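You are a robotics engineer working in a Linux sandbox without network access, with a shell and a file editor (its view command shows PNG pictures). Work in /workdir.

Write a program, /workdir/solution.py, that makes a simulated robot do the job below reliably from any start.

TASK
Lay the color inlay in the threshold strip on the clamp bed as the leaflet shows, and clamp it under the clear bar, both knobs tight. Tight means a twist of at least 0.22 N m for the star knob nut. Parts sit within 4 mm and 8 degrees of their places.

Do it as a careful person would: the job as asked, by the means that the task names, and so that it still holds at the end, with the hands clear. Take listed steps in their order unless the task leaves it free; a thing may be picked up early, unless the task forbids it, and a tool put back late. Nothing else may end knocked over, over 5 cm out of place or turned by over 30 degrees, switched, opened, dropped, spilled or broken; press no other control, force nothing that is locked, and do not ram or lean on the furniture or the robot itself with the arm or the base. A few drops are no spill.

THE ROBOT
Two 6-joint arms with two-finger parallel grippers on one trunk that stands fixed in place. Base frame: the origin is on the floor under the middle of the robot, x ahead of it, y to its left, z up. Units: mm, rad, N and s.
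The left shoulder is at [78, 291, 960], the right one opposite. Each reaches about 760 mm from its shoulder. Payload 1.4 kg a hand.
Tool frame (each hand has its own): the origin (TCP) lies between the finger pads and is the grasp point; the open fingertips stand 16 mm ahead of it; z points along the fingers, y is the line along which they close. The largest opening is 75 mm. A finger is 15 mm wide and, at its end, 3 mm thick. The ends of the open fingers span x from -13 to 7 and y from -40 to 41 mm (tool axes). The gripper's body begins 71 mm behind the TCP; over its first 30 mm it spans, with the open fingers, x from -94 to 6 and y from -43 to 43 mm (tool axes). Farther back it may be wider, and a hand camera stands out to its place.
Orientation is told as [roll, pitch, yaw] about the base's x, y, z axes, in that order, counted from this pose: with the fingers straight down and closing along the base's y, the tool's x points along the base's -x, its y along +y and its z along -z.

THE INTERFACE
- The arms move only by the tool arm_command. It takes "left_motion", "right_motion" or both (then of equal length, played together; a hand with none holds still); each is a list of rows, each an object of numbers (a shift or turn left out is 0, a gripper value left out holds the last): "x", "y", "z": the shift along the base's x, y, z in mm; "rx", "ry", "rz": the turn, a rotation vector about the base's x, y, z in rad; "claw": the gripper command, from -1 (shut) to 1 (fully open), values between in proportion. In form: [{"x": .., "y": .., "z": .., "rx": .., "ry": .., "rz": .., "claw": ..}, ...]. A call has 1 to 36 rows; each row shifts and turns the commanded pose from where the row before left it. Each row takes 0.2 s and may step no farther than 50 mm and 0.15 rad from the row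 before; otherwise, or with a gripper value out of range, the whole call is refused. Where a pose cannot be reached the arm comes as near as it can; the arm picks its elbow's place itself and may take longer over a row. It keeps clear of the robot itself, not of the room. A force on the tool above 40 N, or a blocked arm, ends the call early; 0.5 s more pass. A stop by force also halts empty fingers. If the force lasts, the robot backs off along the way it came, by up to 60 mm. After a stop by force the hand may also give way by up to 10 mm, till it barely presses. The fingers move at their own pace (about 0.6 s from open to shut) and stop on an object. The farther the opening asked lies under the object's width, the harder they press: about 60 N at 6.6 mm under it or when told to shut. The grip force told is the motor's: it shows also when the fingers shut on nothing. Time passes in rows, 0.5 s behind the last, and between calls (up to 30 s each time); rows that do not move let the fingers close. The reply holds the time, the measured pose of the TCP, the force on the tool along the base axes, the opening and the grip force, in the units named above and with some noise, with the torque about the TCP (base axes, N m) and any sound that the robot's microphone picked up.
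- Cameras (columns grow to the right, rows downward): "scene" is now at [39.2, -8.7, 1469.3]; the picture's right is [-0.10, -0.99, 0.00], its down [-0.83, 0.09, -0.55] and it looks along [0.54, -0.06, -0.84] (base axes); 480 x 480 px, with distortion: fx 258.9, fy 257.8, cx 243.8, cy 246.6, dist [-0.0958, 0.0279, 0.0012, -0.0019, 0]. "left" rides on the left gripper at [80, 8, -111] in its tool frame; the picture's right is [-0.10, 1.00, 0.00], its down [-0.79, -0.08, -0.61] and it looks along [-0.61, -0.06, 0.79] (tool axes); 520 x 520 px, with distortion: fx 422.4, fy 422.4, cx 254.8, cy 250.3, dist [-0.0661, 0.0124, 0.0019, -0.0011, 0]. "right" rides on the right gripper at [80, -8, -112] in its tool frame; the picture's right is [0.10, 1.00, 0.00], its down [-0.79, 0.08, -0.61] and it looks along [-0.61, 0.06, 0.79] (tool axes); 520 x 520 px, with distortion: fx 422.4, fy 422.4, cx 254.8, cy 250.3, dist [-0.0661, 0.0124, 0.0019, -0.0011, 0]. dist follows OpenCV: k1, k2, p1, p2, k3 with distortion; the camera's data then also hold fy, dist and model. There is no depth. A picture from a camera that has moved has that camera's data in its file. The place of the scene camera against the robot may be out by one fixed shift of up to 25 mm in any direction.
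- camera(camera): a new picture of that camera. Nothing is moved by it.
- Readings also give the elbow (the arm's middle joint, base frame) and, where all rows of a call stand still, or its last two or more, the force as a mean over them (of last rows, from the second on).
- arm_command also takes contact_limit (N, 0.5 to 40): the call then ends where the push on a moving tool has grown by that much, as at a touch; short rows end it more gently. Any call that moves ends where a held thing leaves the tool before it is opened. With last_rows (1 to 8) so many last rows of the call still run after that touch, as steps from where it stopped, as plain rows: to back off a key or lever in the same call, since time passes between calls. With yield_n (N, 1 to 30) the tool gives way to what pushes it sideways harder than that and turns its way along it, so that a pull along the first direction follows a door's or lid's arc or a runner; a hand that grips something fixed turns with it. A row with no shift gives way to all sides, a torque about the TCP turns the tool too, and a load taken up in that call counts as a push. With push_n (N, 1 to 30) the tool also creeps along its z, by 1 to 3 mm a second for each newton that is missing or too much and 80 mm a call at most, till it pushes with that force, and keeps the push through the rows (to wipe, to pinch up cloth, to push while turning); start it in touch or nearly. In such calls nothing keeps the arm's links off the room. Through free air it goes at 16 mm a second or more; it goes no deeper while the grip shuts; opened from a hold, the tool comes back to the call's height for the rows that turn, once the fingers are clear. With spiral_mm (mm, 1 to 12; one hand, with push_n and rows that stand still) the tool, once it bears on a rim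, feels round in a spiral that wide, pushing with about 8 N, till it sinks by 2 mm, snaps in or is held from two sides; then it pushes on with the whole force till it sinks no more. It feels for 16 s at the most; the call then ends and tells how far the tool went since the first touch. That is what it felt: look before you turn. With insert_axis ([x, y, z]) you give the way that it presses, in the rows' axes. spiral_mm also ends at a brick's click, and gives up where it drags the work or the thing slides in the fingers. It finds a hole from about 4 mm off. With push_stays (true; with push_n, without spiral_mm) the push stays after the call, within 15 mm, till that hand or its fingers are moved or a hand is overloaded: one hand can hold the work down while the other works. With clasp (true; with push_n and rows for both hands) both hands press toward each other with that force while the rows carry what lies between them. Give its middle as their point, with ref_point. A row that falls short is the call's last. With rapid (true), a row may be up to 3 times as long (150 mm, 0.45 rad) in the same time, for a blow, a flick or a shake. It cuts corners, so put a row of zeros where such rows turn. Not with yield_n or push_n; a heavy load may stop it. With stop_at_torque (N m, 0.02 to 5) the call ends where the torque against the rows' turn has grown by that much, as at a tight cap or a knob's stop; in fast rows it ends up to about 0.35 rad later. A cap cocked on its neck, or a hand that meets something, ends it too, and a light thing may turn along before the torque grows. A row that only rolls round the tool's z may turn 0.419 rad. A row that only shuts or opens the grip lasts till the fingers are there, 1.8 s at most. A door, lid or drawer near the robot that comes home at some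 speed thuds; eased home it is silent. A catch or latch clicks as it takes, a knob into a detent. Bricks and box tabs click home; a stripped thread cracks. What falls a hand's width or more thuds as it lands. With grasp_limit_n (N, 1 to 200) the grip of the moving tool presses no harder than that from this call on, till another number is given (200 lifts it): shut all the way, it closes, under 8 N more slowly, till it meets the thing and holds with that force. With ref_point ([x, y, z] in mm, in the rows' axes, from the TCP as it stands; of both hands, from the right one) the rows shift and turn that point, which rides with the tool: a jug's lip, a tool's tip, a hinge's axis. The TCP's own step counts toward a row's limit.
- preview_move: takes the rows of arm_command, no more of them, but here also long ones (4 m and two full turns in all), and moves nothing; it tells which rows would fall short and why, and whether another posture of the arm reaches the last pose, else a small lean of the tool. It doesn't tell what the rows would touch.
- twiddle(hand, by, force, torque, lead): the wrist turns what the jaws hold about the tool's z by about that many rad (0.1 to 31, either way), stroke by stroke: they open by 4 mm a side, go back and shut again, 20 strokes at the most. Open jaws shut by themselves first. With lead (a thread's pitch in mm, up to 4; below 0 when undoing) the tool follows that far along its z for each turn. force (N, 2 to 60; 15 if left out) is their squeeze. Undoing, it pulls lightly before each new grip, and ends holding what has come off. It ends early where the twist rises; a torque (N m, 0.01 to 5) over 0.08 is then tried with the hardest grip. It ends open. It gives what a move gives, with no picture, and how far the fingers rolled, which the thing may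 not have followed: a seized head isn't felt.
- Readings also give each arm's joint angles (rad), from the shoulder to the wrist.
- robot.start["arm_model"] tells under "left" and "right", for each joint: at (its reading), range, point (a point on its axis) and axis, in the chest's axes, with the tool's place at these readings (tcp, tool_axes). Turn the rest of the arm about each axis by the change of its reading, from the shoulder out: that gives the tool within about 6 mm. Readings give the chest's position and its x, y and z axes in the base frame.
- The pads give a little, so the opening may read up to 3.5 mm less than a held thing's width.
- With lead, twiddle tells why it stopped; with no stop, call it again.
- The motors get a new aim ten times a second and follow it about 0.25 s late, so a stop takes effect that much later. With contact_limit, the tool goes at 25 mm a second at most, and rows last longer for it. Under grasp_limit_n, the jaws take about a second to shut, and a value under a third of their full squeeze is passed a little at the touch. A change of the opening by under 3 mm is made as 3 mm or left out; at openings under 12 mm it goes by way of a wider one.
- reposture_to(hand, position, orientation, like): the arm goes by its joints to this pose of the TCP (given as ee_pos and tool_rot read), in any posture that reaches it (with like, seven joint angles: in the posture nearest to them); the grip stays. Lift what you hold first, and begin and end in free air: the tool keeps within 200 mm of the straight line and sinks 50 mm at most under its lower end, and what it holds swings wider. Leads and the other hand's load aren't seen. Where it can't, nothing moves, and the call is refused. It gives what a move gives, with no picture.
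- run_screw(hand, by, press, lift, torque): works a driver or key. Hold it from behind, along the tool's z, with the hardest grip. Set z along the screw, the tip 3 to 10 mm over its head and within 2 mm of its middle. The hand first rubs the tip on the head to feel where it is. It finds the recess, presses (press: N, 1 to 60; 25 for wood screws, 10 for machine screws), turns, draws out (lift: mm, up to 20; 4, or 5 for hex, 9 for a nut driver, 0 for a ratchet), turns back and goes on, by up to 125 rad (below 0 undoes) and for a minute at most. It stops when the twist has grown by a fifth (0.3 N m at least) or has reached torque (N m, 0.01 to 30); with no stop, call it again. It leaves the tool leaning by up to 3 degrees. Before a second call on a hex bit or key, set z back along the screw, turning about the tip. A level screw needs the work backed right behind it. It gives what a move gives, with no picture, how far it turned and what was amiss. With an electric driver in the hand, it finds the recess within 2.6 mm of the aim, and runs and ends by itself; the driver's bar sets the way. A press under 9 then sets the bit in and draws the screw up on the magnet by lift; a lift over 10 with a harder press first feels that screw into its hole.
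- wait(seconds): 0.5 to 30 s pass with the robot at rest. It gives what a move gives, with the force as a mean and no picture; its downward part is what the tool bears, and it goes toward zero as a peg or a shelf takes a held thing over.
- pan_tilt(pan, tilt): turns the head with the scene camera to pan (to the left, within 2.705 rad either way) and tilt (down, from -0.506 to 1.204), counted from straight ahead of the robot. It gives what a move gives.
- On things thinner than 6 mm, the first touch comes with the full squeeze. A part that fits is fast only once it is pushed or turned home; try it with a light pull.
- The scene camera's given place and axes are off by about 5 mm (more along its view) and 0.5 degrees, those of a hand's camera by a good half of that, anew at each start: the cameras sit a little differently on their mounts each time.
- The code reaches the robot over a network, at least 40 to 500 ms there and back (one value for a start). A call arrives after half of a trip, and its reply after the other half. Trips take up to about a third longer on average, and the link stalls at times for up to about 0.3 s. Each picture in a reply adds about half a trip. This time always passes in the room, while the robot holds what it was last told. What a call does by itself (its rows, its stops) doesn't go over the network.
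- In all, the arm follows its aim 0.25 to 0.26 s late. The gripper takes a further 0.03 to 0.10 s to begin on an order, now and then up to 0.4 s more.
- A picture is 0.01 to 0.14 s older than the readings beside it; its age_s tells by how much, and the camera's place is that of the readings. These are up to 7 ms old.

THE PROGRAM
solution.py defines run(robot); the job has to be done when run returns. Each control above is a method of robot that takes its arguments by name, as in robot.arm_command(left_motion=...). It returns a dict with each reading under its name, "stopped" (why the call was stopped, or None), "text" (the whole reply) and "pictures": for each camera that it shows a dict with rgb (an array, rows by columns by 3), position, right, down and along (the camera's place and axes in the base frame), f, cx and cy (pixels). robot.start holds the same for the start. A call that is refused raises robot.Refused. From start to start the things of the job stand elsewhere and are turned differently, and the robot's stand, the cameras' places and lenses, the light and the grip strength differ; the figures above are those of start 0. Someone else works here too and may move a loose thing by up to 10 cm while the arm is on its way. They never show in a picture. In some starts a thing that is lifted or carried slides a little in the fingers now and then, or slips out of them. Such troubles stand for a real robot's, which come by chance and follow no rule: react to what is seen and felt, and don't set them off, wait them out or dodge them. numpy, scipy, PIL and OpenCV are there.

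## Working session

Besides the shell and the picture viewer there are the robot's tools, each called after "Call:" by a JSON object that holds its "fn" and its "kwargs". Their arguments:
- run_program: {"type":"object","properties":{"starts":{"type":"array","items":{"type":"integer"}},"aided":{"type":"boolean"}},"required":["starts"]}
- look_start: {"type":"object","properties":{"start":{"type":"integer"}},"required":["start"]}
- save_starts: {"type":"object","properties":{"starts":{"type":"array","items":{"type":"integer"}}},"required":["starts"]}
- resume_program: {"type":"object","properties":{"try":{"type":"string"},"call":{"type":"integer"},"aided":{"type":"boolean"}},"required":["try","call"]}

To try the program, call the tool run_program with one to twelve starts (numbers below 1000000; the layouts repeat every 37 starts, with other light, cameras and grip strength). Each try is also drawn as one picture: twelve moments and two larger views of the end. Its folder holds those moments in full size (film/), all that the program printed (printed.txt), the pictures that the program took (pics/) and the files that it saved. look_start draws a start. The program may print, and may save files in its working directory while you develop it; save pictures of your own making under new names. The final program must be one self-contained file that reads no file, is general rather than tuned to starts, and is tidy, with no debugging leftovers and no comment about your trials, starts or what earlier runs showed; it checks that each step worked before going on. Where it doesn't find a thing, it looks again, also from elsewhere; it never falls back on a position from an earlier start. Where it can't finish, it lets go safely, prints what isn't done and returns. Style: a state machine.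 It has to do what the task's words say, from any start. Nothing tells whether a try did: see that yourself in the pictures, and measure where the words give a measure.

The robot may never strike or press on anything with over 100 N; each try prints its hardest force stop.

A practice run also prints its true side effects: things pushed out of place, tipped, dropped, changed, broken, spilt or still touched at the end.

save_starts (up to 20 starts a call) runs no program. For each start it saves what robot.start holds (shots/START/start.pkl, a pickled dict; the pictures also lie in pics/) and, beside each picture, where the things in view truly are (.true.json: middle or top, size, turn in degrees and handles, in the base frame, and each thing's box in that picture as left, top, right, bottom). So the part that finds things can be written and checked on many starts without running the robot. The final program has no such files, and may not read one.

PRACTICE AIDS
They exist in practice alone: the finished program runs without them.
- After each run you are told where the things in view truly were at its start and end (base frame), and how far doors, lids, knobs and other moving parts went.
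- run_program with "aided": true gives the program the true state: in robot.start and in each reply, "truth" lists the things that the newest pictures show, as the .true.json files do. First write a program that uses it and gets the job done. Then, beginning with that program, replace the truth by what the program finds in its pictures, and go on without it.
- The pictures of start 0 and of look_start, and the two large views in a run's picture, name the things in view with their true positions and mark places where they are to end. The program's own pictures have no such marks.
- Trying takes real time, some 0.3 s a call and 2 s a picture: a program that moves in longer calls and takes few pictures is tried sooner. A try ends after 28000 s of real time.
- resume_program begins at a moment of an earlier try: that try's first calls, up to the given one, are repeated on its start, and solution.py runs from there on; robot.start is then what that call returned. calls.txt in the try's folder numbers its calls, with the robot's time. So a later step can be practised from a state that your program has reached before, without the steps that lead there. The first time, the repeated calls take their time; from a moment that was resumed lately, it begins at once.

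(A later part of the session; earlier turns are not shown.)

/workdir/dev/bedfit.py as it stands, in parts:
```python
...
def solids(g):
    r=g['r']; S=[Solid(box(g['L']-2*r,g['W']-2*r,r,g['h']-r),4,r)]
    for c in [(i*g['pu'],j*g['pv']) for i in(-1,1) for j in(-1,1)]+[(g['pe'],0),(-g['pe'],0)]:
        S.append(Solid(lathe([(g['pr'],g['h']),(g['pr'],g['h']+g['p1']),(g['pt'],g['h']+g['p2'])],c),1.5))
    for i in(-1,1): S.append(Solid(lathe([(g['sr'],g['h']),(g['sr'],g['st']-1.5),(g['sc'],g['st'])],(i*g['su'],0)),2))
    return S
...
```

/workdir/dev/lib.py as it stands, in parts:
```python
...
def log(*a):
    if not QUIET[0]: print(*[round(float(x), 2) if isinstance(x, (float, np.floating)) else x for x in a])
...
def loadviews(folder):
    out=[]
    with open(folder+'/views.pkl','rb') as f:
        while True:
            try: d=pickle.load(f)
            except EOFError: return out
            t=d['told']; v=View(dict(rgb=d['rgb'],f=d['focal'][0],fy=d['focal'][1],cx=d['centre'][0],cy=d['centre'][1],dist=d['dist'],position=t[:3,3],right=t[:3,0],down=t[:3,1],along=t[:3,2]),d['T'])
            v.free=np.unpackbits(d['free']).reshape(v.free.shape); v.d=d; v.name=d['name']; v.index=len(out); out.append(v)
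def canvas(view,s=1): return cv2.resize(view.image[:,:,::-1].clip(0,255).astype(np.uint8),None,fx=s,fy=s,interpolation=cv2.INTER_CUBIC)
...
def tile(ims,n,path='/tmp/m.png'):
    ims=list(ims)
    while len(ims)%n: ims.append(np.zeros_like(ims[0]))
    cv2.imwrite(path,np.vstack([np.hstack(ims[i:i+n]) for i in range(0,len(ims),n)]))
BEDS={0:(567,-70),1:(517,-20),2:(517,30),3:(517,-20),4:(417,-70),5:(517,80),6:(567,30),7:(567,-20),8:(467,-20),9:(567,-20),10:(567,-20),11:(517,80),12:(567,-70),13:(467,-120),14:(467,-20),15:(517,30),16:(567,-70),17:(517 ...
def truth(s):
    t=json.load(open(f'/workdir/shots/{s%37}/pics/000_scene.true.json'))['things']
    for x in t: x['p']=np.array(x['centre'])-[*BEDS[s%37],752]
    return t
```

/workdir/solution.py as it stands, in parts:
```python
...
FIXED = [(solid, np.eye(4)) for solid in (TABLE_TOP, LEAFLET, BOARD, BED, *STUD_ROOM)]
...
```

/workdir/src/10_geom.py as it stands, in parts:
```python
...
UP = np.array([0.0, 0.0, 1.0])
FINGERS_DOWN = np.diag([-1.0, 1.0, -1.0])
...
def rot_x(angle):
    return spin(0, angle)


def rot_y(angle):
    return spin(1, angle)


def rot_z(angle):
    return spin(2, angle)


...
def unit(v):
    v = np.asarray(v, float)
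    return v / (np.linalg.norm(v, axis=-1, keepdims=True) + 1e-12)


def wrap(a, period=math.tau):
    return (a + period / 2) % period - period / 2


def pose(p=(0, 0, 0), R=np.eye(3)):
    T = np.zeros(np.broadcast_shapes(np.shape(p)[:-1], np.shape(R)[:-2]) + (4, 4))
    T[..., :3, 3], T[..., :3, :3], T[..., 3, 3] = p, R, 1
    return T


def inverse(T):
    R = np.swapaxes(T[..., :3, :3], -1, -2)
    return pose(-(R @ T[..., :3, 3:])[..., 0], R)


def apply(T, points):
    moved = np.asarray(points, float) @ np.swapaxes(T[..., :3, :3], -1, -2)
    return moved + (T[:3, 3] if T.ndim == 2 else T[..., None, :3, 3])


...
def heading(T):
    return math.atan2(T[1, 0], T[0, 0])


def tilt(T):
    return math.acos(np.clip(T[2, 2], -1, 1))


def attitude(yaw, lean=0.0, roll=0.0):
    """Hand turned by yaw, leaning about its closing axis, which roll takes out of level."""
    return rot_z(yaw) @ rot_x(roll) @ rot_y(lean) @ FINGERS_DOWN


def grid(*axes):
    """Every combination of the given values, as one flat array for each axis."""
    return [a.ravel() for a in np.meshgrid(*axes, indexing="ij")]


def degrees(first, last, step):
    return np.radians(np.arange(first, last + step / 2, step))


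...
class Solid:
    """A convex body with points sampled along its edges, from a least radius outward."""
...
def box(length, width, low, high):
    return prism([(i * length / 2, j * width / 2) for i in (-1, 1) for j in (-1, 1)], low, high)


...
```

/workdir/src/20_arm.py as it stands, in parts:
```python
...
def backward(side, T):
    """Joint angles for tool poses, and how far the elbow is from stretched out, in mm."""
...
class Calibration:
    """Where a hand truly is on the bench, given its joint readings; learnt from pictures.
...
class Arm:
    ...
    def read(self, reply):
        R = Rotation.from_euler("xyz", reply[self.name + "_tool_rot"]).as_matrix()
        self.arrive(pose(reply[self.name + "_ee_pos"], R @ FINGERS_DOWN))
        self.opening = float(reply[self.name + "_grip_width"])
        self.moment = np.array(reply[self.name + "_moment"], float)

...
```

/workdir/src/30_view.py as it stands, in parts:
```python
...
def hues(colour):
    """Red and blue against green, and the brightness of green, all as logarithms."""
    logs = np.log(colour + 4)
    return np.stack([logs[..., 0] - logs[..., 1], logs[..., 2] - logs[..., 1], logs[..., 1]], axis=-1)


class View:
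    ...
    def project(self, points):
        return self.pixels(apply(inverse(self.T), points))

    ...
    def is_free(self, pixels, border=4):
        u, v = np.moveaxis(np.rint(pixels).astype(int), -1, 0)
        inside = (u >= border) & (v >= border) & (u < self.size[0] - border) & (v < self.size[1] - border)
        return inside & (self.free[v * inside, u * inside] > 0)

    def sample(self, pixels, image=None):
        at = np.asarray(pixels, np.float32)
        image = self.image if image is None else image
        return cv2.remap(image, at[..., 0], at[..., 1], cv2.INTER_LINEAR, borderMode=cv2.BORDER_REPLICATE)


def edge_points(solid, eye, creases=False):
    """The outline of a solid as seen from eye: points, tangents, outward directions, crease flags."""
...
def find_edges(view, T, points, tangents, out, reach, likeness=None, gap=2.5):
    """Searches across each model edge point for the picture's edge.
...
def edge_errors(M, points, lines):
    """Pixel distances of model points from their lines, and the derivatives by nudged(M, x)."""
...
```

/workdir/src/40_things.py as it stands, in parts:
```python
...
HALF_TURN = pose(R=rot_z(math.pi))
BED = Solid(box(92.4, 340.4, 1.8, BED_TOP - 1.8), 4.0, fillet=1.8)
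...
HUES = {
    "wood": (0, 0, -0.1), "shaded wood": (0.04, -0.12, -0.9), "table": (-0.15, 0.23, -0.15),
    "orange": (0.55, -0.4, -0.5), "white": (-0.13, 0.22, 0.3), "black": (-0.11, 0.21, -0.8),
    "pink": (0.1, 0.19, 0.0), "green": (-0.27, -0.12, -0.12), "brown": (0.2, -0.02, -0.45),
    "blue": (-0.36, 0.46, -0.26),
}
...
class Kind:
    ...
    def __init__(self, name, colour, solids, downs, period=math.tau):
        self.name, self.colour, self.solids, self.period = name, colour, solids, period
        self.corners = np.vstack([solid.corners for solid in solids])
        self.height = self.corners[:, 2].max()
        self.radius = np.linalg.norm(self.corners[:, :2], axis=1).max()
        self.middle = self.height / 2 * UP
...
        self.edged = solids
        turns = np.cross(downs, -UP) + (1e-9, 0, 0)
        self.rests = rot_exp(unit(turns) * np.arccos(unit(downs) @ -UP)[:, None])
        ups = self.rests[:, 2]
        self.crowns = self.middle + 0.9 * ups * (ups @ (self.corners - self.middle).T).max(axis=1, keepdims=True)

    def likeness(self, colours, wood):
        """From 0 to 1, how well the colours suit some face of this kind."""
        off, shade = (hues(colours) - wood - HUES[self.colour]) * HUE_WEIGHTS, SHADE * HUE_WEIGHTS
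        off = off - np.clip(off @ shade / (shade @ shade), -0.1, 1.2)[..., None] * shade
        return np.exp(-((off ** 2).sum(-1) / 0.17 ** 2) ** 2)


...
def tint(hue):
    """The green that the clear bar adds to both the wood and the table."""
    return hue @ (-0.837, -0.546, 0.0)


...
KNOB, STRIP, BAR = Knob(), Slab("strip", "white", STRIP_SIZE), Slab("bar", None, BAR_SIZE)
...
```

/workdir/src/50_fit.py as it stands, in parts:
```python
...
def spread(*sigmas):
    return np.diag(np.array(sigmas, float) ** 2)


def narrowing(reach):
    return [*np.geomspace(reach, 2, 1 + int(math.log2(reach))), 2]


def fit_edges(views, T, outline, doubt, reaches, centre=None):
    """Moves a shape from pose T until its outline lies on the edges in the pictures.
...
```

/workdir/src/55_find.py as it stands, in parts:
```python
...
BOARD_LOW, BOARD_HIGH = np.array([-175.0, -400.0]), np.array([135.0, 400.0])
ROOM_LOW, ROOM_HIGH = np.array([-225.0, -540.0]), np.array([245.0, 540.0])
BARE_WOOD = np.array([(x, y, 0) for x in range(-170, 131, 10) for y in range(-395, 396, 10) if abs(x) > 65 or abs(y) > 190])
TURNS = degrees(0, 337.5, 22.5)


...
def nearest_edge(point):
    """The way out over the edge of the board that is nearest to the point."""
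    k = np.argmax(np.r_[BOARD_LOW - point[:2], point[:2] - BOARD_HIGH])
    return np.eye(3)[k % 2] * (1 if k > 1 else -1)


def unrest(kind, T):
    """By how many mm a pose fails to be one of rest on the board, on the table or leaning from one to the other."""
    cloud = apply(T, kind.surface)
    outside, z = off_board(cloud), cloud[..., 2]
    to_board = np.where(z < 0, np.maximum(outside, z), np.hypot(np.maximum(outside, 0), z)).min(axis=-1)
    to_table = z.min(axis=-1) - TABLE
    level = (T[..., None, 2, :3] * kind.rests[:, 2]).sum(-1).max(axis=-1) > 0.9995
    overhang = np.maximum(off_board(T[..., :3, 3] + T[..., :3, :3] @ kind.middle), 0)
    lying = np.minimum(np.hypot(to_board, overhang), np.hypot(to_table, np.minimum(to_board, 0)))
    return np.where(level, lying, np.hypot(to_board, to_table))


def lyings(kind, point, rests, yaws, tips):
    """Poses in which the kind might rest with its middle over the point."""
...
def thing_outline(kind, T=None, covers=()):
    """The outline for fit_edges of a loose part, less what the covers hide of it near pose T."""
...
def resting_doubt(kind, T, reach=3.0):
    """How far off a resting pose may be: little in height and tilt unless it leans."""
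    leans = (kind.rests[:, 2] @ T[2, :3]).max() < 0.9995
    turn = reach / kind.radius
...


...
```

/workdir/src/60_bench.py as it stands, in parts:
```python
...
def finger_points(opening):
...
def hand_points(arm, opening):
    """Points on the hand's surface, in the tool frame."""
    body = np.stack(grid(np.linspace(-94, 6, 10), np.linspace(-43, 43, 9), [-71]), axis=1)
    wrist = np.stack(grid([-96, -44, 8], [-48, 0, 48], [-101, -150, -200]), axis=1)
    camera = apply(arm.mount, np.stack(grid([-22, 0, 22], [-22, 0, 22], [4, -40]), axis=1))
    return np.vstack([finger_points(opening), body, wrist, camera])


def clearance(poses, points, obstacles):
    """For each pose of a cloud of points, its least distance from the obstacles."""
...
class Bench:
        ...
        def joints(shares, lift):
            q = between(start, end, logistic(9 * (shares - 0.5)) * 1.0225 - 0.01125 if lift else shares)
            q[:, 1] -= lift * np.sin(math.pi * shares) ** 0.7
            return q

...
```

```bash
cd /workdir && cat > dev/barreach.py <<'E'
exec(open('/workdir/dev/lib.py').read())
QUIET[0]=True
class A: pass
v=loadviews('runs/009_start0'); M={x.name:x.d['mount'] for x in v[1:]}
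PROFILE=np.array([(x,z) for z in np.arange(17,-20,-1.) for x in np.arange(6,np.interp(z,(-36,12.4,17),(-51,-7.5,-6.5))-.1,-1.)])
def tips(lean):
    P=np.c_[PROFILE[:,0],0*PROFILE[:,0],PROFILE[:,1]]@attitude(0,lean).T
    low=P[:,2].min(); return np.array([P[P[:,2]<low+7,0].mean(),0,low])
INL=[(Solid(box(56,264,18,31),1e3),np.eye(4)),(Solid(box(30,240,18,41),1e3),np.eye(4))]
def rest(x,y,yaw):
    T,_=lyings(BAR,np.array([x,y,0.]),[0],[np.radians(yaw)],degrees(3,30,1)); return T[unrest(BAR,T).argmin()]
cases=[(s,*[t for t in truth(s) if 'bar' in t['name']][0]['p'][:2],[t for t in truth(s) if 'bar' in t['name']][0]['yaw']) for s in range(20) if s!=13]
cases+=[(7,75,0,90),(7,100,0,90),(7,160,0,90),(2,160,0,90)]
for s,x,y,yw in cases:
    T=rest(x,y,yw); out=[]
    for skew in (0,10,20,30,40):
        best=None
        for name,side in(('left',-1),('right',1)):
            a=A(); a.mount=M[name]; m=Calibration(side,inverse(pose([*BEDS[s],752])))
            c=T[:3,1]
            flip,lean,dr,dy,sh,dep=grid([1,-1],degrees(-54,54,6),degrees(-12,12,6),np.radians([skew,-skew]),np.arange(-150,151,25.),[1.,3.])
            R0=rot_z(np.arctan2(-c[0]*flip,c[1]*flip)+dy)@rot_x(np.arcsin(c[2]*flip)+dr)
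            tp=np.array([tips(l) for l in degrees(-54,54,6)])[np.rint(np.degrees(lean)/6+9).astype(int)]
            P=apply(T,np.c_[sh,0*sh,0*sh+6])-(R0@(tp+np.outer(dep,UP))[...,None])[...,0]
            G=pose(P,R0@rot_y(lean)@FINGERS_DOWN)
            ok=m.joints(G)[1]&(6+dep-17*abs(np.sin(dr))>3)
            if not ok.any(): continue
            op=min(75,34/np.cos(np.radians(skew))+26*np.tan(np.radians(skew))+6)
            idx=np.nonzero(ok)[0]; idx=idx[np.argsort(abs(sh[idx]),kind='stable')]
            for ch in np.array_split(idx,len(idx)//150+1):
                cl=clearance(G[ch],hand_points(a,op),FIXED+INL)
                if (cl>0.5).any():
                    k=ch[np.argmax(cl>0.5)]; r=(abs(sh[k]),name[0],round(np.degrees(lean[k])),round(np.degrees(dr[k])))
                    if best is None or r<best: best=r
                    break
        out.append('-' if best is None else '%d%s l%d r%d'%best)
        if best and best[0]==0: break
    print(s,BEDS[s],int(x),int(y),yw,round(np.degrees(tilt(T))),' | '.join(out))
E
time python3 dev/barreach.py
```

```text
0 (567, -70) 154 -32 106.0 8 - | - | 150l l-48 r12 | 150l l-48 r6 | 150l l-48 r0
1 (517, -20) 130 -34 96.0 0 125l l42 r-6 | 75l l-48 r6 | 0r l-48 r-6
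2 (517, 30) 193 -78 -90.0 0 - | - | - | - | -
3 (517, -20) 100 0 -90.0 0 50r l-48 r-6 | 0l l-48 r6
4 (417, -70) 161 141 72.0 7 0r l-48 r-12
5 (517, 80) 100 0 -90.0 0 0l l-48 r6
6 (567, 30) 118 -34 -95.0 0 - | - | 75r l-48 r-6 | 50r l-48 r-6 | 50r l-48 r-6
7 (567, -20) 162 -65 -77.0 8 - | - | - | 150l l-48 r12 | -
8 (467, -20) 168 -116 -91.0 0 - | 0r l18 r6
9 (567, -20) 136 -160 -104.0 12 - | - | 75r l-48 r-12 | 0r l-48 r-12
10 (567, -20) 159 14 105.0 8 - | - | 125l l-48 r12 | 100l l-48 r12 | 100l l-48 r0
11 (517, 80) 96 109 85.0 0 100l l-48 r6 | 0l l0 r-6
12 (567, -70) 143 -162 70.0 8 - | 150r l-54 r-12 | 0r l-48 r-12
14 (467, -20) 145 -2 85.0 17 - | 0r l-48 r-12
15 (517, 30) 100 0 -90.0 0 50l l-48 r6 | 0l l-48 r0
16 (567, -70) 100 0 -90.0 0 - | - | 50r l-48 r-6 | 25r l-42 r-6 | 75l l-48 r0
17 (517, 30) 100 0 -90.0 0 50l l-48 r6 | 0l l-48 r0
18 (467, 80) 167 -2 -74.0 7 0l l-48 r6
19 (517, -70) 128 -17 89.0 0 - | 0r l-48 r-6
7 (567, -20) 75 0 90 0 - | - | - | - | -
7 (567, -20) 100 0 90 0 - | - | 50r l-48 r-6 | 50r l-42 r-6 | 75l l-48 r-6
7 (567, -20) 160 0 90 0 - | - | - | - | -
2 (517, 30) 160 0 90 0 - | - | - | - | -
real	0m11.421s
user	0m10.820s
sys	0m0.709s
```

```bash
cd /workdir && cat > dev/clreach.py <<'E'
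exec(open('/workdir/dev/barreach.py').read().split("for s,x,y,yw in cases")[0])
FP=finger_points(0.); FP=FP[FP[:,2]>-8]
FACES={'cam':(1,0,0),'pad+':unit((0,1,.17)),'pad-':unit((0,-1,.17)),'far':unit((-1,0,.25))}
for s,x,y,yw in cases:
    T=rest(x,y,yw); out=[]
    if T[1,0]<0: T=T@HALF_TURN
    for name,side in(('left',-1),('right',1)):
        a=A(); a.mount=M[name]; m=Calibration(side,inverse(pose([*BEDS[s],752])))
        inward=T[:3,0]*side; end=apply(T,[-side*168,0,0]); res={}
        for fn,n in FACES.items():
            n=np.array(n,float); e2=unit(np.array([0,0,1.])-n*n[2]); F=np.stack([n,np.cross(e2,n),e2],1)
            d=-T[:3,2]; W=np.stack([inward,np.cross(d,inward),d],1)
            th,mis,mis2=grid(degrees(-65,65,2.5),degrees(-20,20,10),degrees(-10,10,10))
            R=rot_z(mis)@W@rot_y(mis2)@rot_x(th)@F.T
            L=FP@np.swapaxes(T[:3,:3].T@R,1,2); low=L[...,2].min(1); w=L[...,2]<low[:,None]+9
            ins=np.where(w,L[...,0]*side,-99).max(1); mid=(L[...,1]*w).sum(1)/w.sum(1)
            P=apply(T,np.c_[-side*(168+ins+3),-mid,2-low]); G=pose(P,R)
            q,ok=m.joints(G); sp=backward(side,m.base[None].__matmul__(np.eye(4))[0].dot(np.eye(4))*0+inverse(m.base)@G)[1]
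            idx=np.nonzero(ok)[0]
            if len(idx): idx=idx[clearance(G[idx],hand_points(a,0.),FIXED+INL)>0.5]
            if len(idx):
                k=idx[np.argmin(np.degrees(abs(mis[idx])+abs(mis2[idx]))-np.minimum(sp[idx],30)/10)]
                res[fn]='%s m%d th%d sp%d'%(fn,round(np.degrees(abs(mis[k])+abs(mis2[k]))),np.degrees(th[k]),sp[k])
        out.append(', '.join(res.values()) or '-')
    print(s,BEDS[s],int(x),int(y),yw,' || '.join(out))
E
time python3 dev/clreach.py
```

```text
0 (567, -70) 154 -32 106.0 cam m10 th45 sp36, pad- m0 th52 sp14, far m0 th55 sp35 || cam m0 th-65 sp6, far m0 th-65 sp21
1 (517, -20) 130 -34 96.0 cam m0 th20 sp36, pad- m0 th29 sp34, far m0 th22 sp37 || cam m0 th-59 sp132, pad+ m0 th-50 sp87, far m0 th-59 sp140
2 (517, 30) 193 -78 -90.0 cam m0 th40 sp32, pad- m30 th45 sp7, far m0 th42 sp35 || cam m0 th-57 sp89, pad+ m0 th-45 sp28, far m0 th-57 sp91
3 (517, -20) 100 0 -90.0 cam m0 th14 sp33, pad- m0 th25 sp32, far m0 th17 sp39 || cam m0 th-52 sp169, pad+ m0 th-50 sp134, far m0 th-40 sp135
4 (417, -70) 161 141 72.0 cam m0 th27 sp32, pad- m0 th40 sp45, far m0 th25 sp31 || cam m20 th-55 sp220, pad+ m0 th-50 sp152, pad- m20 th-32 sp116, far m0 th-52 sp168
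5 (517, 80) 100 0 -90.0 cam m0 th12 sp32, pad- m0 th22 sp32, far m0 th12 sp32 || cam m0 th-52 sp143, pad+ m0 th-50 sp108, far m0 th-40 sp103
6 (567, 30) 118 -34 -95.0 cam m0 th35 sp31, pad- m0 th42 sp21, far m0 th35 sp32 || cam m0 th-52 sp116, pad+ m0 th-50 sp80, far m0 th-45 sp93
7 (567, -20) 162 -65 -77.0 cam m0 th55 sp49, far m0 th55 sp35 || cam m0 th-65 sp14, far m0 th-65 sp26
8 (467, -20) 168 -116 -91.0 cam m0 th29 sp36, pad- m0 th32 sp7, far m0 th32 sp36 || cam m0 th-57 sp163, pad+ m0 th-45 sp107, far m0 th-57 sp171
9 (567, -20) 136 -160 -104.0 - || cam m0 th-65 sp133, pad+ m0 th-65 sp105, far m0 th-65 sp132
10 (567, -20) 159 14 105.0 cam m0 th40 sp38, pad- m0 th50 sp33, far m0 th42 sp33 || cam m0 th-65 sp8, far m0 th-65 sp18
11 (517, 80) 96 109 85.0 cam m0 th20 sp35, pad- m0 th29 sp38, far m0 th17 sp33 || cam m10 th-29 sp48, pad+ m0 th-50 sp68, far m0 th-37 sp49
12 (567, -70) 143 -162 70.0 - || cam m0 th-65 sp146, pad+ m0 th-59 sp108, far m0 th-65 sp145
14 (467, -20) 145 -2 85.0 cam m0 th35 sp33, pad- m0 th45 sp31, far m0 th35 sp32 || cam m0 th-65 sp177, pad+ m0 th-59 sp127, far m0 th-65 sp172
15 (517, 30) 100 0 -90.0 cam m0 th14 sp40, pad- m0 th25 sp40, far m0 th14 sp38 || cam m0 th-52 sp159, pad+ m0 th-50 sp124, far m0 th-40 sp122
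16 (567, -70) 100 0 -90.0 cam m0 th29 sp32, pad- m0 th40 sp31, far m0 th32 sp36 || cam m0 th-52 sp124, pad+ m0 th-50 sp90, far m0 th-40 sp93
17 (517, 30) 100 0 -90.0 cam m0 th14 sp40, pad- m0 th25 sp40, far m0 th14 sp38 || cam m0 th-52 sp159, pad+ m0 th-50 sp124, far m0 th-40 sp122
18 (467, 80) 167 -2 -74.0 cam m0 th10 sp30, pad- m0 th22 sp39, far m0 th12 sp33 || cam m0 th-65 sp83, pad+ m0 th-52 sp27, far m0 th-65 sp88
19 (517, -70) 128 -17 89.0 cam m0 th27 sp35, pad- m0 th37 sp34, far m0 th29 sp39 || cam m0 th-57 sp159, pad+ m0 th-50 sp116, far m0 th-55 sp160
7 (567, -20) 75 0 90 cam m0 th20 sp30, pad- m0 th32 sp39, far m0 th22 sp36 || cam m0 th-52 sp145, pad+ m0 th-50 sp110, far m0 th-40 sp111
7 (567, -20) 100 0 90 cam m0 th27 sp35, pad- m0 th37 sp34, far m0 th27 sp32 || cam m0 th-52 sp120, pad+ m0 th-50 sp85, far m0 th-40 sp86
7 (567, -20) 160 0 90 cam m0 th42 sp30, far m0 th45 sp34 || cam m0 th-55 sp65, pad+ m0 th-45 sp9, far m0 th-55 sp66
2 (517, 30) 160 0 90 cam m0 th27 sp33, pad- m0 th37 sp33, far m0 th27 sp32 || cam m0 th-55 sp105, pad+ m0 th-45 sp49, far m0 th-55 sp102
real	0m6.322s
user	0m6.250s
sys	0m0.220s
```

```bash
cd /workdir
python3 - <<'E'
p='src/55_find.py'; s=open(p).read()
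s=s.replace('''    cloud = apply(T, kind.surface)
    outside''','''    cloud = apply(T, kind.rim)
    outside''')
s=s.replace('''    leans = (kind.rests[:, 2] @ T[2, :3]).max() < 0.9995
    turn = reach / kind.radius
    return spread(reach, reach, 0.6, 0.035, 0.035, turn) if leans else spread(reach, reach, 0.3, 0.003, 0.003, turn)
''','''    tips = np.full(2, 0.003)
    if (kind.rests[:, 2] @ T[2, :3]).max() < 0.9995:
        tips = 0.5 / kind.radius + 0.025 * abs(np.cross(UP, nearest_edge(T[:3, 3]))[:2])
    return spread(reach, reach, 0.3 + 10 * tips.max(), *tips, reach / kind.radius)
''')
s+='''

def slab_map(views, kind):
    """A map of the bench from above: above zero where the long part's colour shows, below where it does not."""
    xs, ys = (np.arange(low, high, MAP_CELL) for low, high in zip(ROOM_LOW, ROOM_HIGH))
    cells = np.stack(np.meshgrid(xs, ys, 6.0, indexing="ij"), axis=-1)[:, :, 0]
    votes, weights = 0, 1e-3
    for view in views:
        pixels = view.project(cells)
        hue = hues(view.sample(pixels, cv2.blur(view.image, (3, 3)))) - view.wood
        if kind is BAR:
            shows = (tint(hue) > 0.045) & (tint(hue) < 0.22)
        else:
            shows = (np.linalg.norm((hue - HUES["white"])[..., :2], axis=-1) < 0.15) & (hue[..., 2] > 0.06)
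            shows &= cells[..., 0] < BOARD_HIGH[0] + 60
        weight = view.is_free(pixels) * (400 / np.linalg.norm(cells - view.T[:3, 3], axis=-1)) ** 4
        votes, weights = votes + weight * (2.0 * shows - 1), weights + weight
    return (votes / weights).astype(np.float32)


def match_slab(views, kind, covers):
    """The resting pose of a long part that shows whole in the pictures taken together, or None."""
    chart, best = slab_map(views, kind), (0.0, None, None)
    sizes = [np.rint(np.add(kind.size[1::-1], rim) / MAP_CELL / 2).astype(int) * 2 + 1 for rim in (-8, 2, 20)]
    for yaw in degrees(0, 177.5, 2.5):
        kernels = [np.zeros((129, 129), np.float32) for _ in sizes]
        for kernel, size in zip(kernels, sizes):
            corners = cv2.boxPoints(((64, 64), tuple(map(float, size - 1)), -math.degrees(yaw)))
            cv2.fillConvexPoly(kernel, np.int32(16 * corners), 1.0, shift=4)
        ring = kernels[2] - kernels[1]
        score = cv2.filter2D(chart, -1, kernels[0] / kernels[0].sum() - ring / ring.sum(), borderType=cv2.BORDER_CONSTANT)
        if score.max() > best[0]:
            best = (score.max(), yaw, ROOM_LOW + MAP_CELL * np.array(np.unravel_index(score.argmax(), score.shape)))
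    log("slab", kind.name, best[0], best[1], best[2])  #dbg
    if best[0] < 0.9:
        return None
    return refit_slab(views, kind, pose([*best[2], 0], rot_z(best[1])), covers, 12)


def refit_slab(views, kind, T, covers, reach):
    """Fits a long part near T in each way that it may rest there; None if it does not show there."""
    best = (0.6, None)
    for way in range(3):
        fitted = T
        for reaches in (narrowing(reach), (3, 2, 2)):
            poses = lyings(kind, apply(fitted, kind.middle), [0], [heading(fitted)], degrees(3, 45, 0.5))[0]
            poses = poses[np.where(poses[:, 2, 2] < 0.9995, 2, poses[:, 2, 3] < -1) == way]
            if len(poses) == 0 or unrest(kind, poses).min() > 7:
                break
            fitted = poses[unrest(kind, poses).argmin()]
            fit = fit_edges(views, fitted, thing_outline(kind, fitted, covers), resting_doubt(kind, fitted, 6), reaches)
            fitted = fit.T
        else:
            log("  way", way, fit.share, fit.count, unrest(kind, fitted), fitted[:3, 3], np.degrees(tilt(fitted)))  #dbg
            if fit.count > 30:
                best = max(best, (fit.share - 0.03 * unrest(kind, fitted), fitted), key=lambda found: found[0])
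    return best[1]
'''
s=s.replace("TURNS = degrees(0, 337.5, 22.5)","TURNS = degrees(0, 337.5, 22.5)\nMAP_CELL = 3.0")
open(p,'w').write(s)
p='src/40_things.py'; s=open(p).read()
s=s.replace('''        self.surface = np.vstack([self.corners[::1 + len(self.corners) // 20], *(s.points[::2] for s in solids)])
''','''        self.rim = np.vstack([self.corners, *(solid.points for solid in solids)])
        self.surface = np.vstack([self.corners[::1 + len(self.corners) // 20], self.rim[len(self.corners)::3]])
''')
open(p,'w').write(s)
E
cat > dev/det2.py <<'E'
exec(open('/workdir/dev/lib.py').read())
QUIET[0]=len(sys.argv)<3
def wood(v):
    px=v.project(BARE_WOOD); px=px[v.is_free(px)]
    return np.median(hues(v.sample(px[None])[0]),0) if len(px)>30 else None
for s in eval(sys.argv[1]):
    V=loadviews(f'runs/009_start{s}')[1:]
    for v in V: v.wood=wood(v)
    V=[v for v in V if v.wood is not None]
    for k in (STRIP,BAR):
        t0=time.time(); T=match_slab(V,k,[(BED,np.eye(4))]); t=[t for t in truth(s) if k.name in t['name']][0]
        if T is None: print(s,k.name,'NONE'); continue
        print(s,k.name,apply(T,k.middle)-t['p'],round(np.degrees(wrap(heading(T)-np.radians(t['yaw']),np.pi)),1),round(np.degrees(tilt(T)),1),t['tilt'],round(time.time()-t0,1))
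E
python3 dev/det2.py "(0,2,5,6,7,9,12,14,17,18)"
```

```text
0 strip [-0.6 -0.  -1.3] 0.1 0.1 0 0.8
0 bar [ 0.7 -0.2  0.1] 0.3 8.1 8 0.6
2 strip [-0.7  0.2 -1.3] -0.6 0.4 0 0.6
2 bar [ 1.8 -0.   0.3] -0.3 0.1 0 0.6
5 strip [ 0.5  0.5 -2. ] -0.4 22.4 24 0.7
5 bar [ 0.4  0.2 -1. ] -0.1 0.1 0 0.6
6 strip [-0.6  0.2 -1.6] 0.0 0.1 0 0.6
6 bar [ 0.6 -0.2 -0.5] -0.6 0.1 0 0.8
7 strip NONE
7 bar [ 1.3 -0.1 -0.1] -0.2 8.3 9 0.6
9 strip [-0.9 -1.8 -0.4] 0.0 0.2 0 0.6
9 bar [ 1.1 -0.2 -0.7] -0.0 11.5 12 0.8
12 strip [-1.3 -0.1 -0.5] 0.1 0.1 0 0.6
12 bar [ 0.5 -0.5 -0.3] 0.3 8.3 9 0.6
14 strip [-1.1 -1.  -0. ] 0.4 0.0 0 0.7
14 bar [ 0.1 -0.5  0. ] 0.1 16.7 17 0.7
17 strip [-0.7 -0.8 -1.3] 0.2 0.3 0 0.6
17 bar [ 0.3 -0.  -0.8] 0.0 0.1 0 0.6
18 strip [-1.1  0.2 -0.6] -0.3 0.2 0 0.7
18 bar [0.9 0.1 0.1] -0.3 7.1 7 0.6
```

```bash
cd /workdir && python3 dev/det2.py "(7,0)" v | head -12; python3 - <<'E'
exec(open('/workdir/dev/lib.py').read())
V=loadviews('runs/009_start7')
ims=[canvas(V[i])[:380][::-1,::-1] for i in (4,12)]
tile(ims,2)
print([t for t in truth(7) if 'strip' in t['name']])
E
```

```text
slab strip 1.84 1.57 [-165.  -72.]
  way 0 0.57 664 0.9927758634513114 [-166.3  -73.3   -0.8] 0.09
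  way 2 0.57 566 3.2457721293613653 [-162.9  -72.9    4.6] 40.27
7 strip NONE
slab bar 1.46 1.75 [159. -63.]
  way 2 0.95 2009 0.3153825761420486 [162.4 -65.1  -4.1] 8.27
7 bar [ 1.3 -0.1 -0.1] -0.2 8.3 9 0.5
slab strip 1.84 1.48 [-147.  -63.]
  way 0 0.67 859 2.02992085901869 [-149.6  -63.    -1.8] 0.13
  way 2 0.41 459 6.423943734100933 [-144.3  -65.1    5.3] 25.78
0 strip [-0.6 -0.  -1.3] 0.1 0.1 0 0.7
slab bar 1.54 1.83 [150. -27.]
[{'name': 'grooved threshold strip', 'centre': [402.0, -93.0, 758.0], 'size': [264.0, 56.0, 13.0], 'yaw': -90.0, 'tilt': 0, 'foot_top_z': [752.0, 765.0], 'box': [224, 218, 319, 241], 'p': array([-165.,  -73.,    6.])}]
```

View /tmp/m.png

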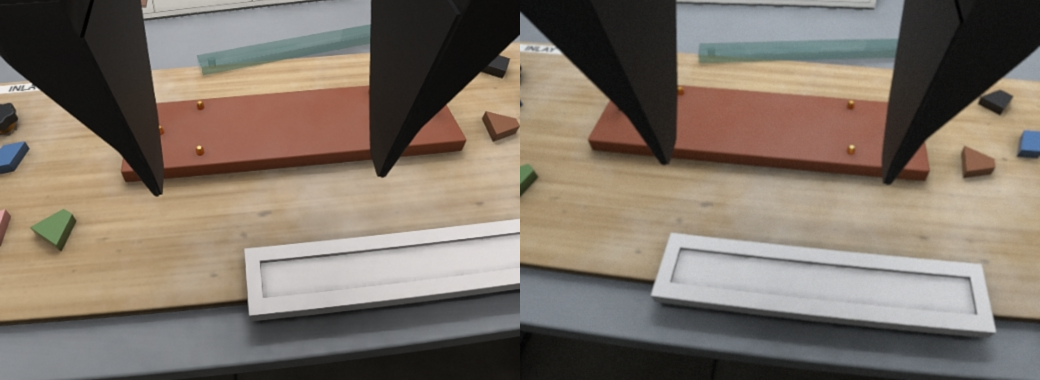

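```bash
cd /workdir && python3 - <<'E'
exec(open('/workdir/dev/lib.py').read())
np.set_printoptions(precision=2)
def wood(v):
    px=v.project(BARE_WOOD); px=px[v.is_free(px)]
    return np.median(hues(v.sample(px[None])[0]),0) if len(px)>30 else None
for s in (7,0,2,12):
  V=loadviews(f'runs/009_start{s}'); t=[t for t in truth(s) if 'strip' in t['name']][0]
  for i in (4,12):
    v=V[i]; v.wood=wood(v); T=pose(t['p']*[1,1,0],rot_z(np.radians(t['yaw'])))
    f=fit_edges([v],T,thing_outline(STRIP,T,[]),spread(4,4,.01,1e-4,1e-4,.03),(8,4,2,2)); T=f.T
    eye=apply(inverse(T),v.T[:3,3]); P,tg,out,cr=edge_points(STRIP.solids[0],eye,True)
    o=[]
    for name,m in (('topfar',(P[:,2]>12.9)&~cr&(abs(tg[:,0])>.9)),('topnear',(P[:,2]>12.9)&cr&(abs(tg[:,0])>.9)),('bottom',(P[:,2]<.1)&(abs(tg[:,0])>.9)),('ends',(P[:,2]>12.9)&(abs(tg[:,1])>.9))):
        p,l,st=find_edges(v,T,P[m],tg[m],out[m],3,lambda a,b:STRIP.likeness(a,v.wood))
        if len(p)<3: continue
        e=edge_errors(inverse(v.T)@T,p,l)[0]; o.append(f'{name} n{len(p)} st{np.median(st):.0f} e{np.median(e):.1f}')
    side=apply(T,[[0,np.sign(eye[1])*27.8,7]]); 
    print(s,i,round(f.share,2),o,'side',hues(v.sample(v.project(side)[None])[0,0])-v.wood)
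E
```

```text
7 4 0.88 ['topfar n79 st56 e-0.4', 'topnear n69 st69 e0.0', 'bottom n71 st9 e0.7', 'ends n18 st63 e-0.0'] side [-0.11  0.19 -0.76]
7 12 0.88 ['topfar n88 st52 e-0.3', 'topnear n88 st63 e-0.1', 'bottom n88 st8 e0.7', 'ends n36 st42 e-0.0'] side [-0.1   0.16 -0.91]
0 4 0.96 ['topfar n82 st51 e0.3', 'topnear n74 st76 e0.1', 'bottom n75 st23 e-0.8', 'ends n18 st56 e-0.0'] side [-0.06  0.15 -0.85]
0 12 0.93 ['topfar n88 st56 e0.5', 'topnear n88 st76 e0.0', 'bottom n88 st18 e-0.7', 'ends n36 st40 e-0.0'] side [-0.05  0.16 -0.97]
2 4 0.88 ['topfar n81 st57 e-0.2', 'topnear n88 st71 e-0.1', 'bottom n88 st30 e0.4', 'ends n36 st34 e-0.0'] side [ 0.03  0.01 -0.83]
2 12 0.96 ['topfar n80 st58 e-0.2', 'topnear n83 st74 e-0.1', 'bottom n85 st37 e0.4', 'ends n11 st2 e0.6'] side [ 0.04  0.   -0.7 ]
12 4 0.92 ['topfar n88 st55 e-0.1', 'topnear n88 st70 e-0.4', 'bottom n88 st41 e0.7', 'ends n36 st31 e-0.1'] side [-0.    0.08 -0.71]
12 12 0.88 ['topfar n88 st53 e-0.0', 'topnear n88 st62 e-0.1', 'bottom n88 st18 e0.3', 'ends n36 st29 e-0.1'] side [-0.    0.07 -0.79]
```

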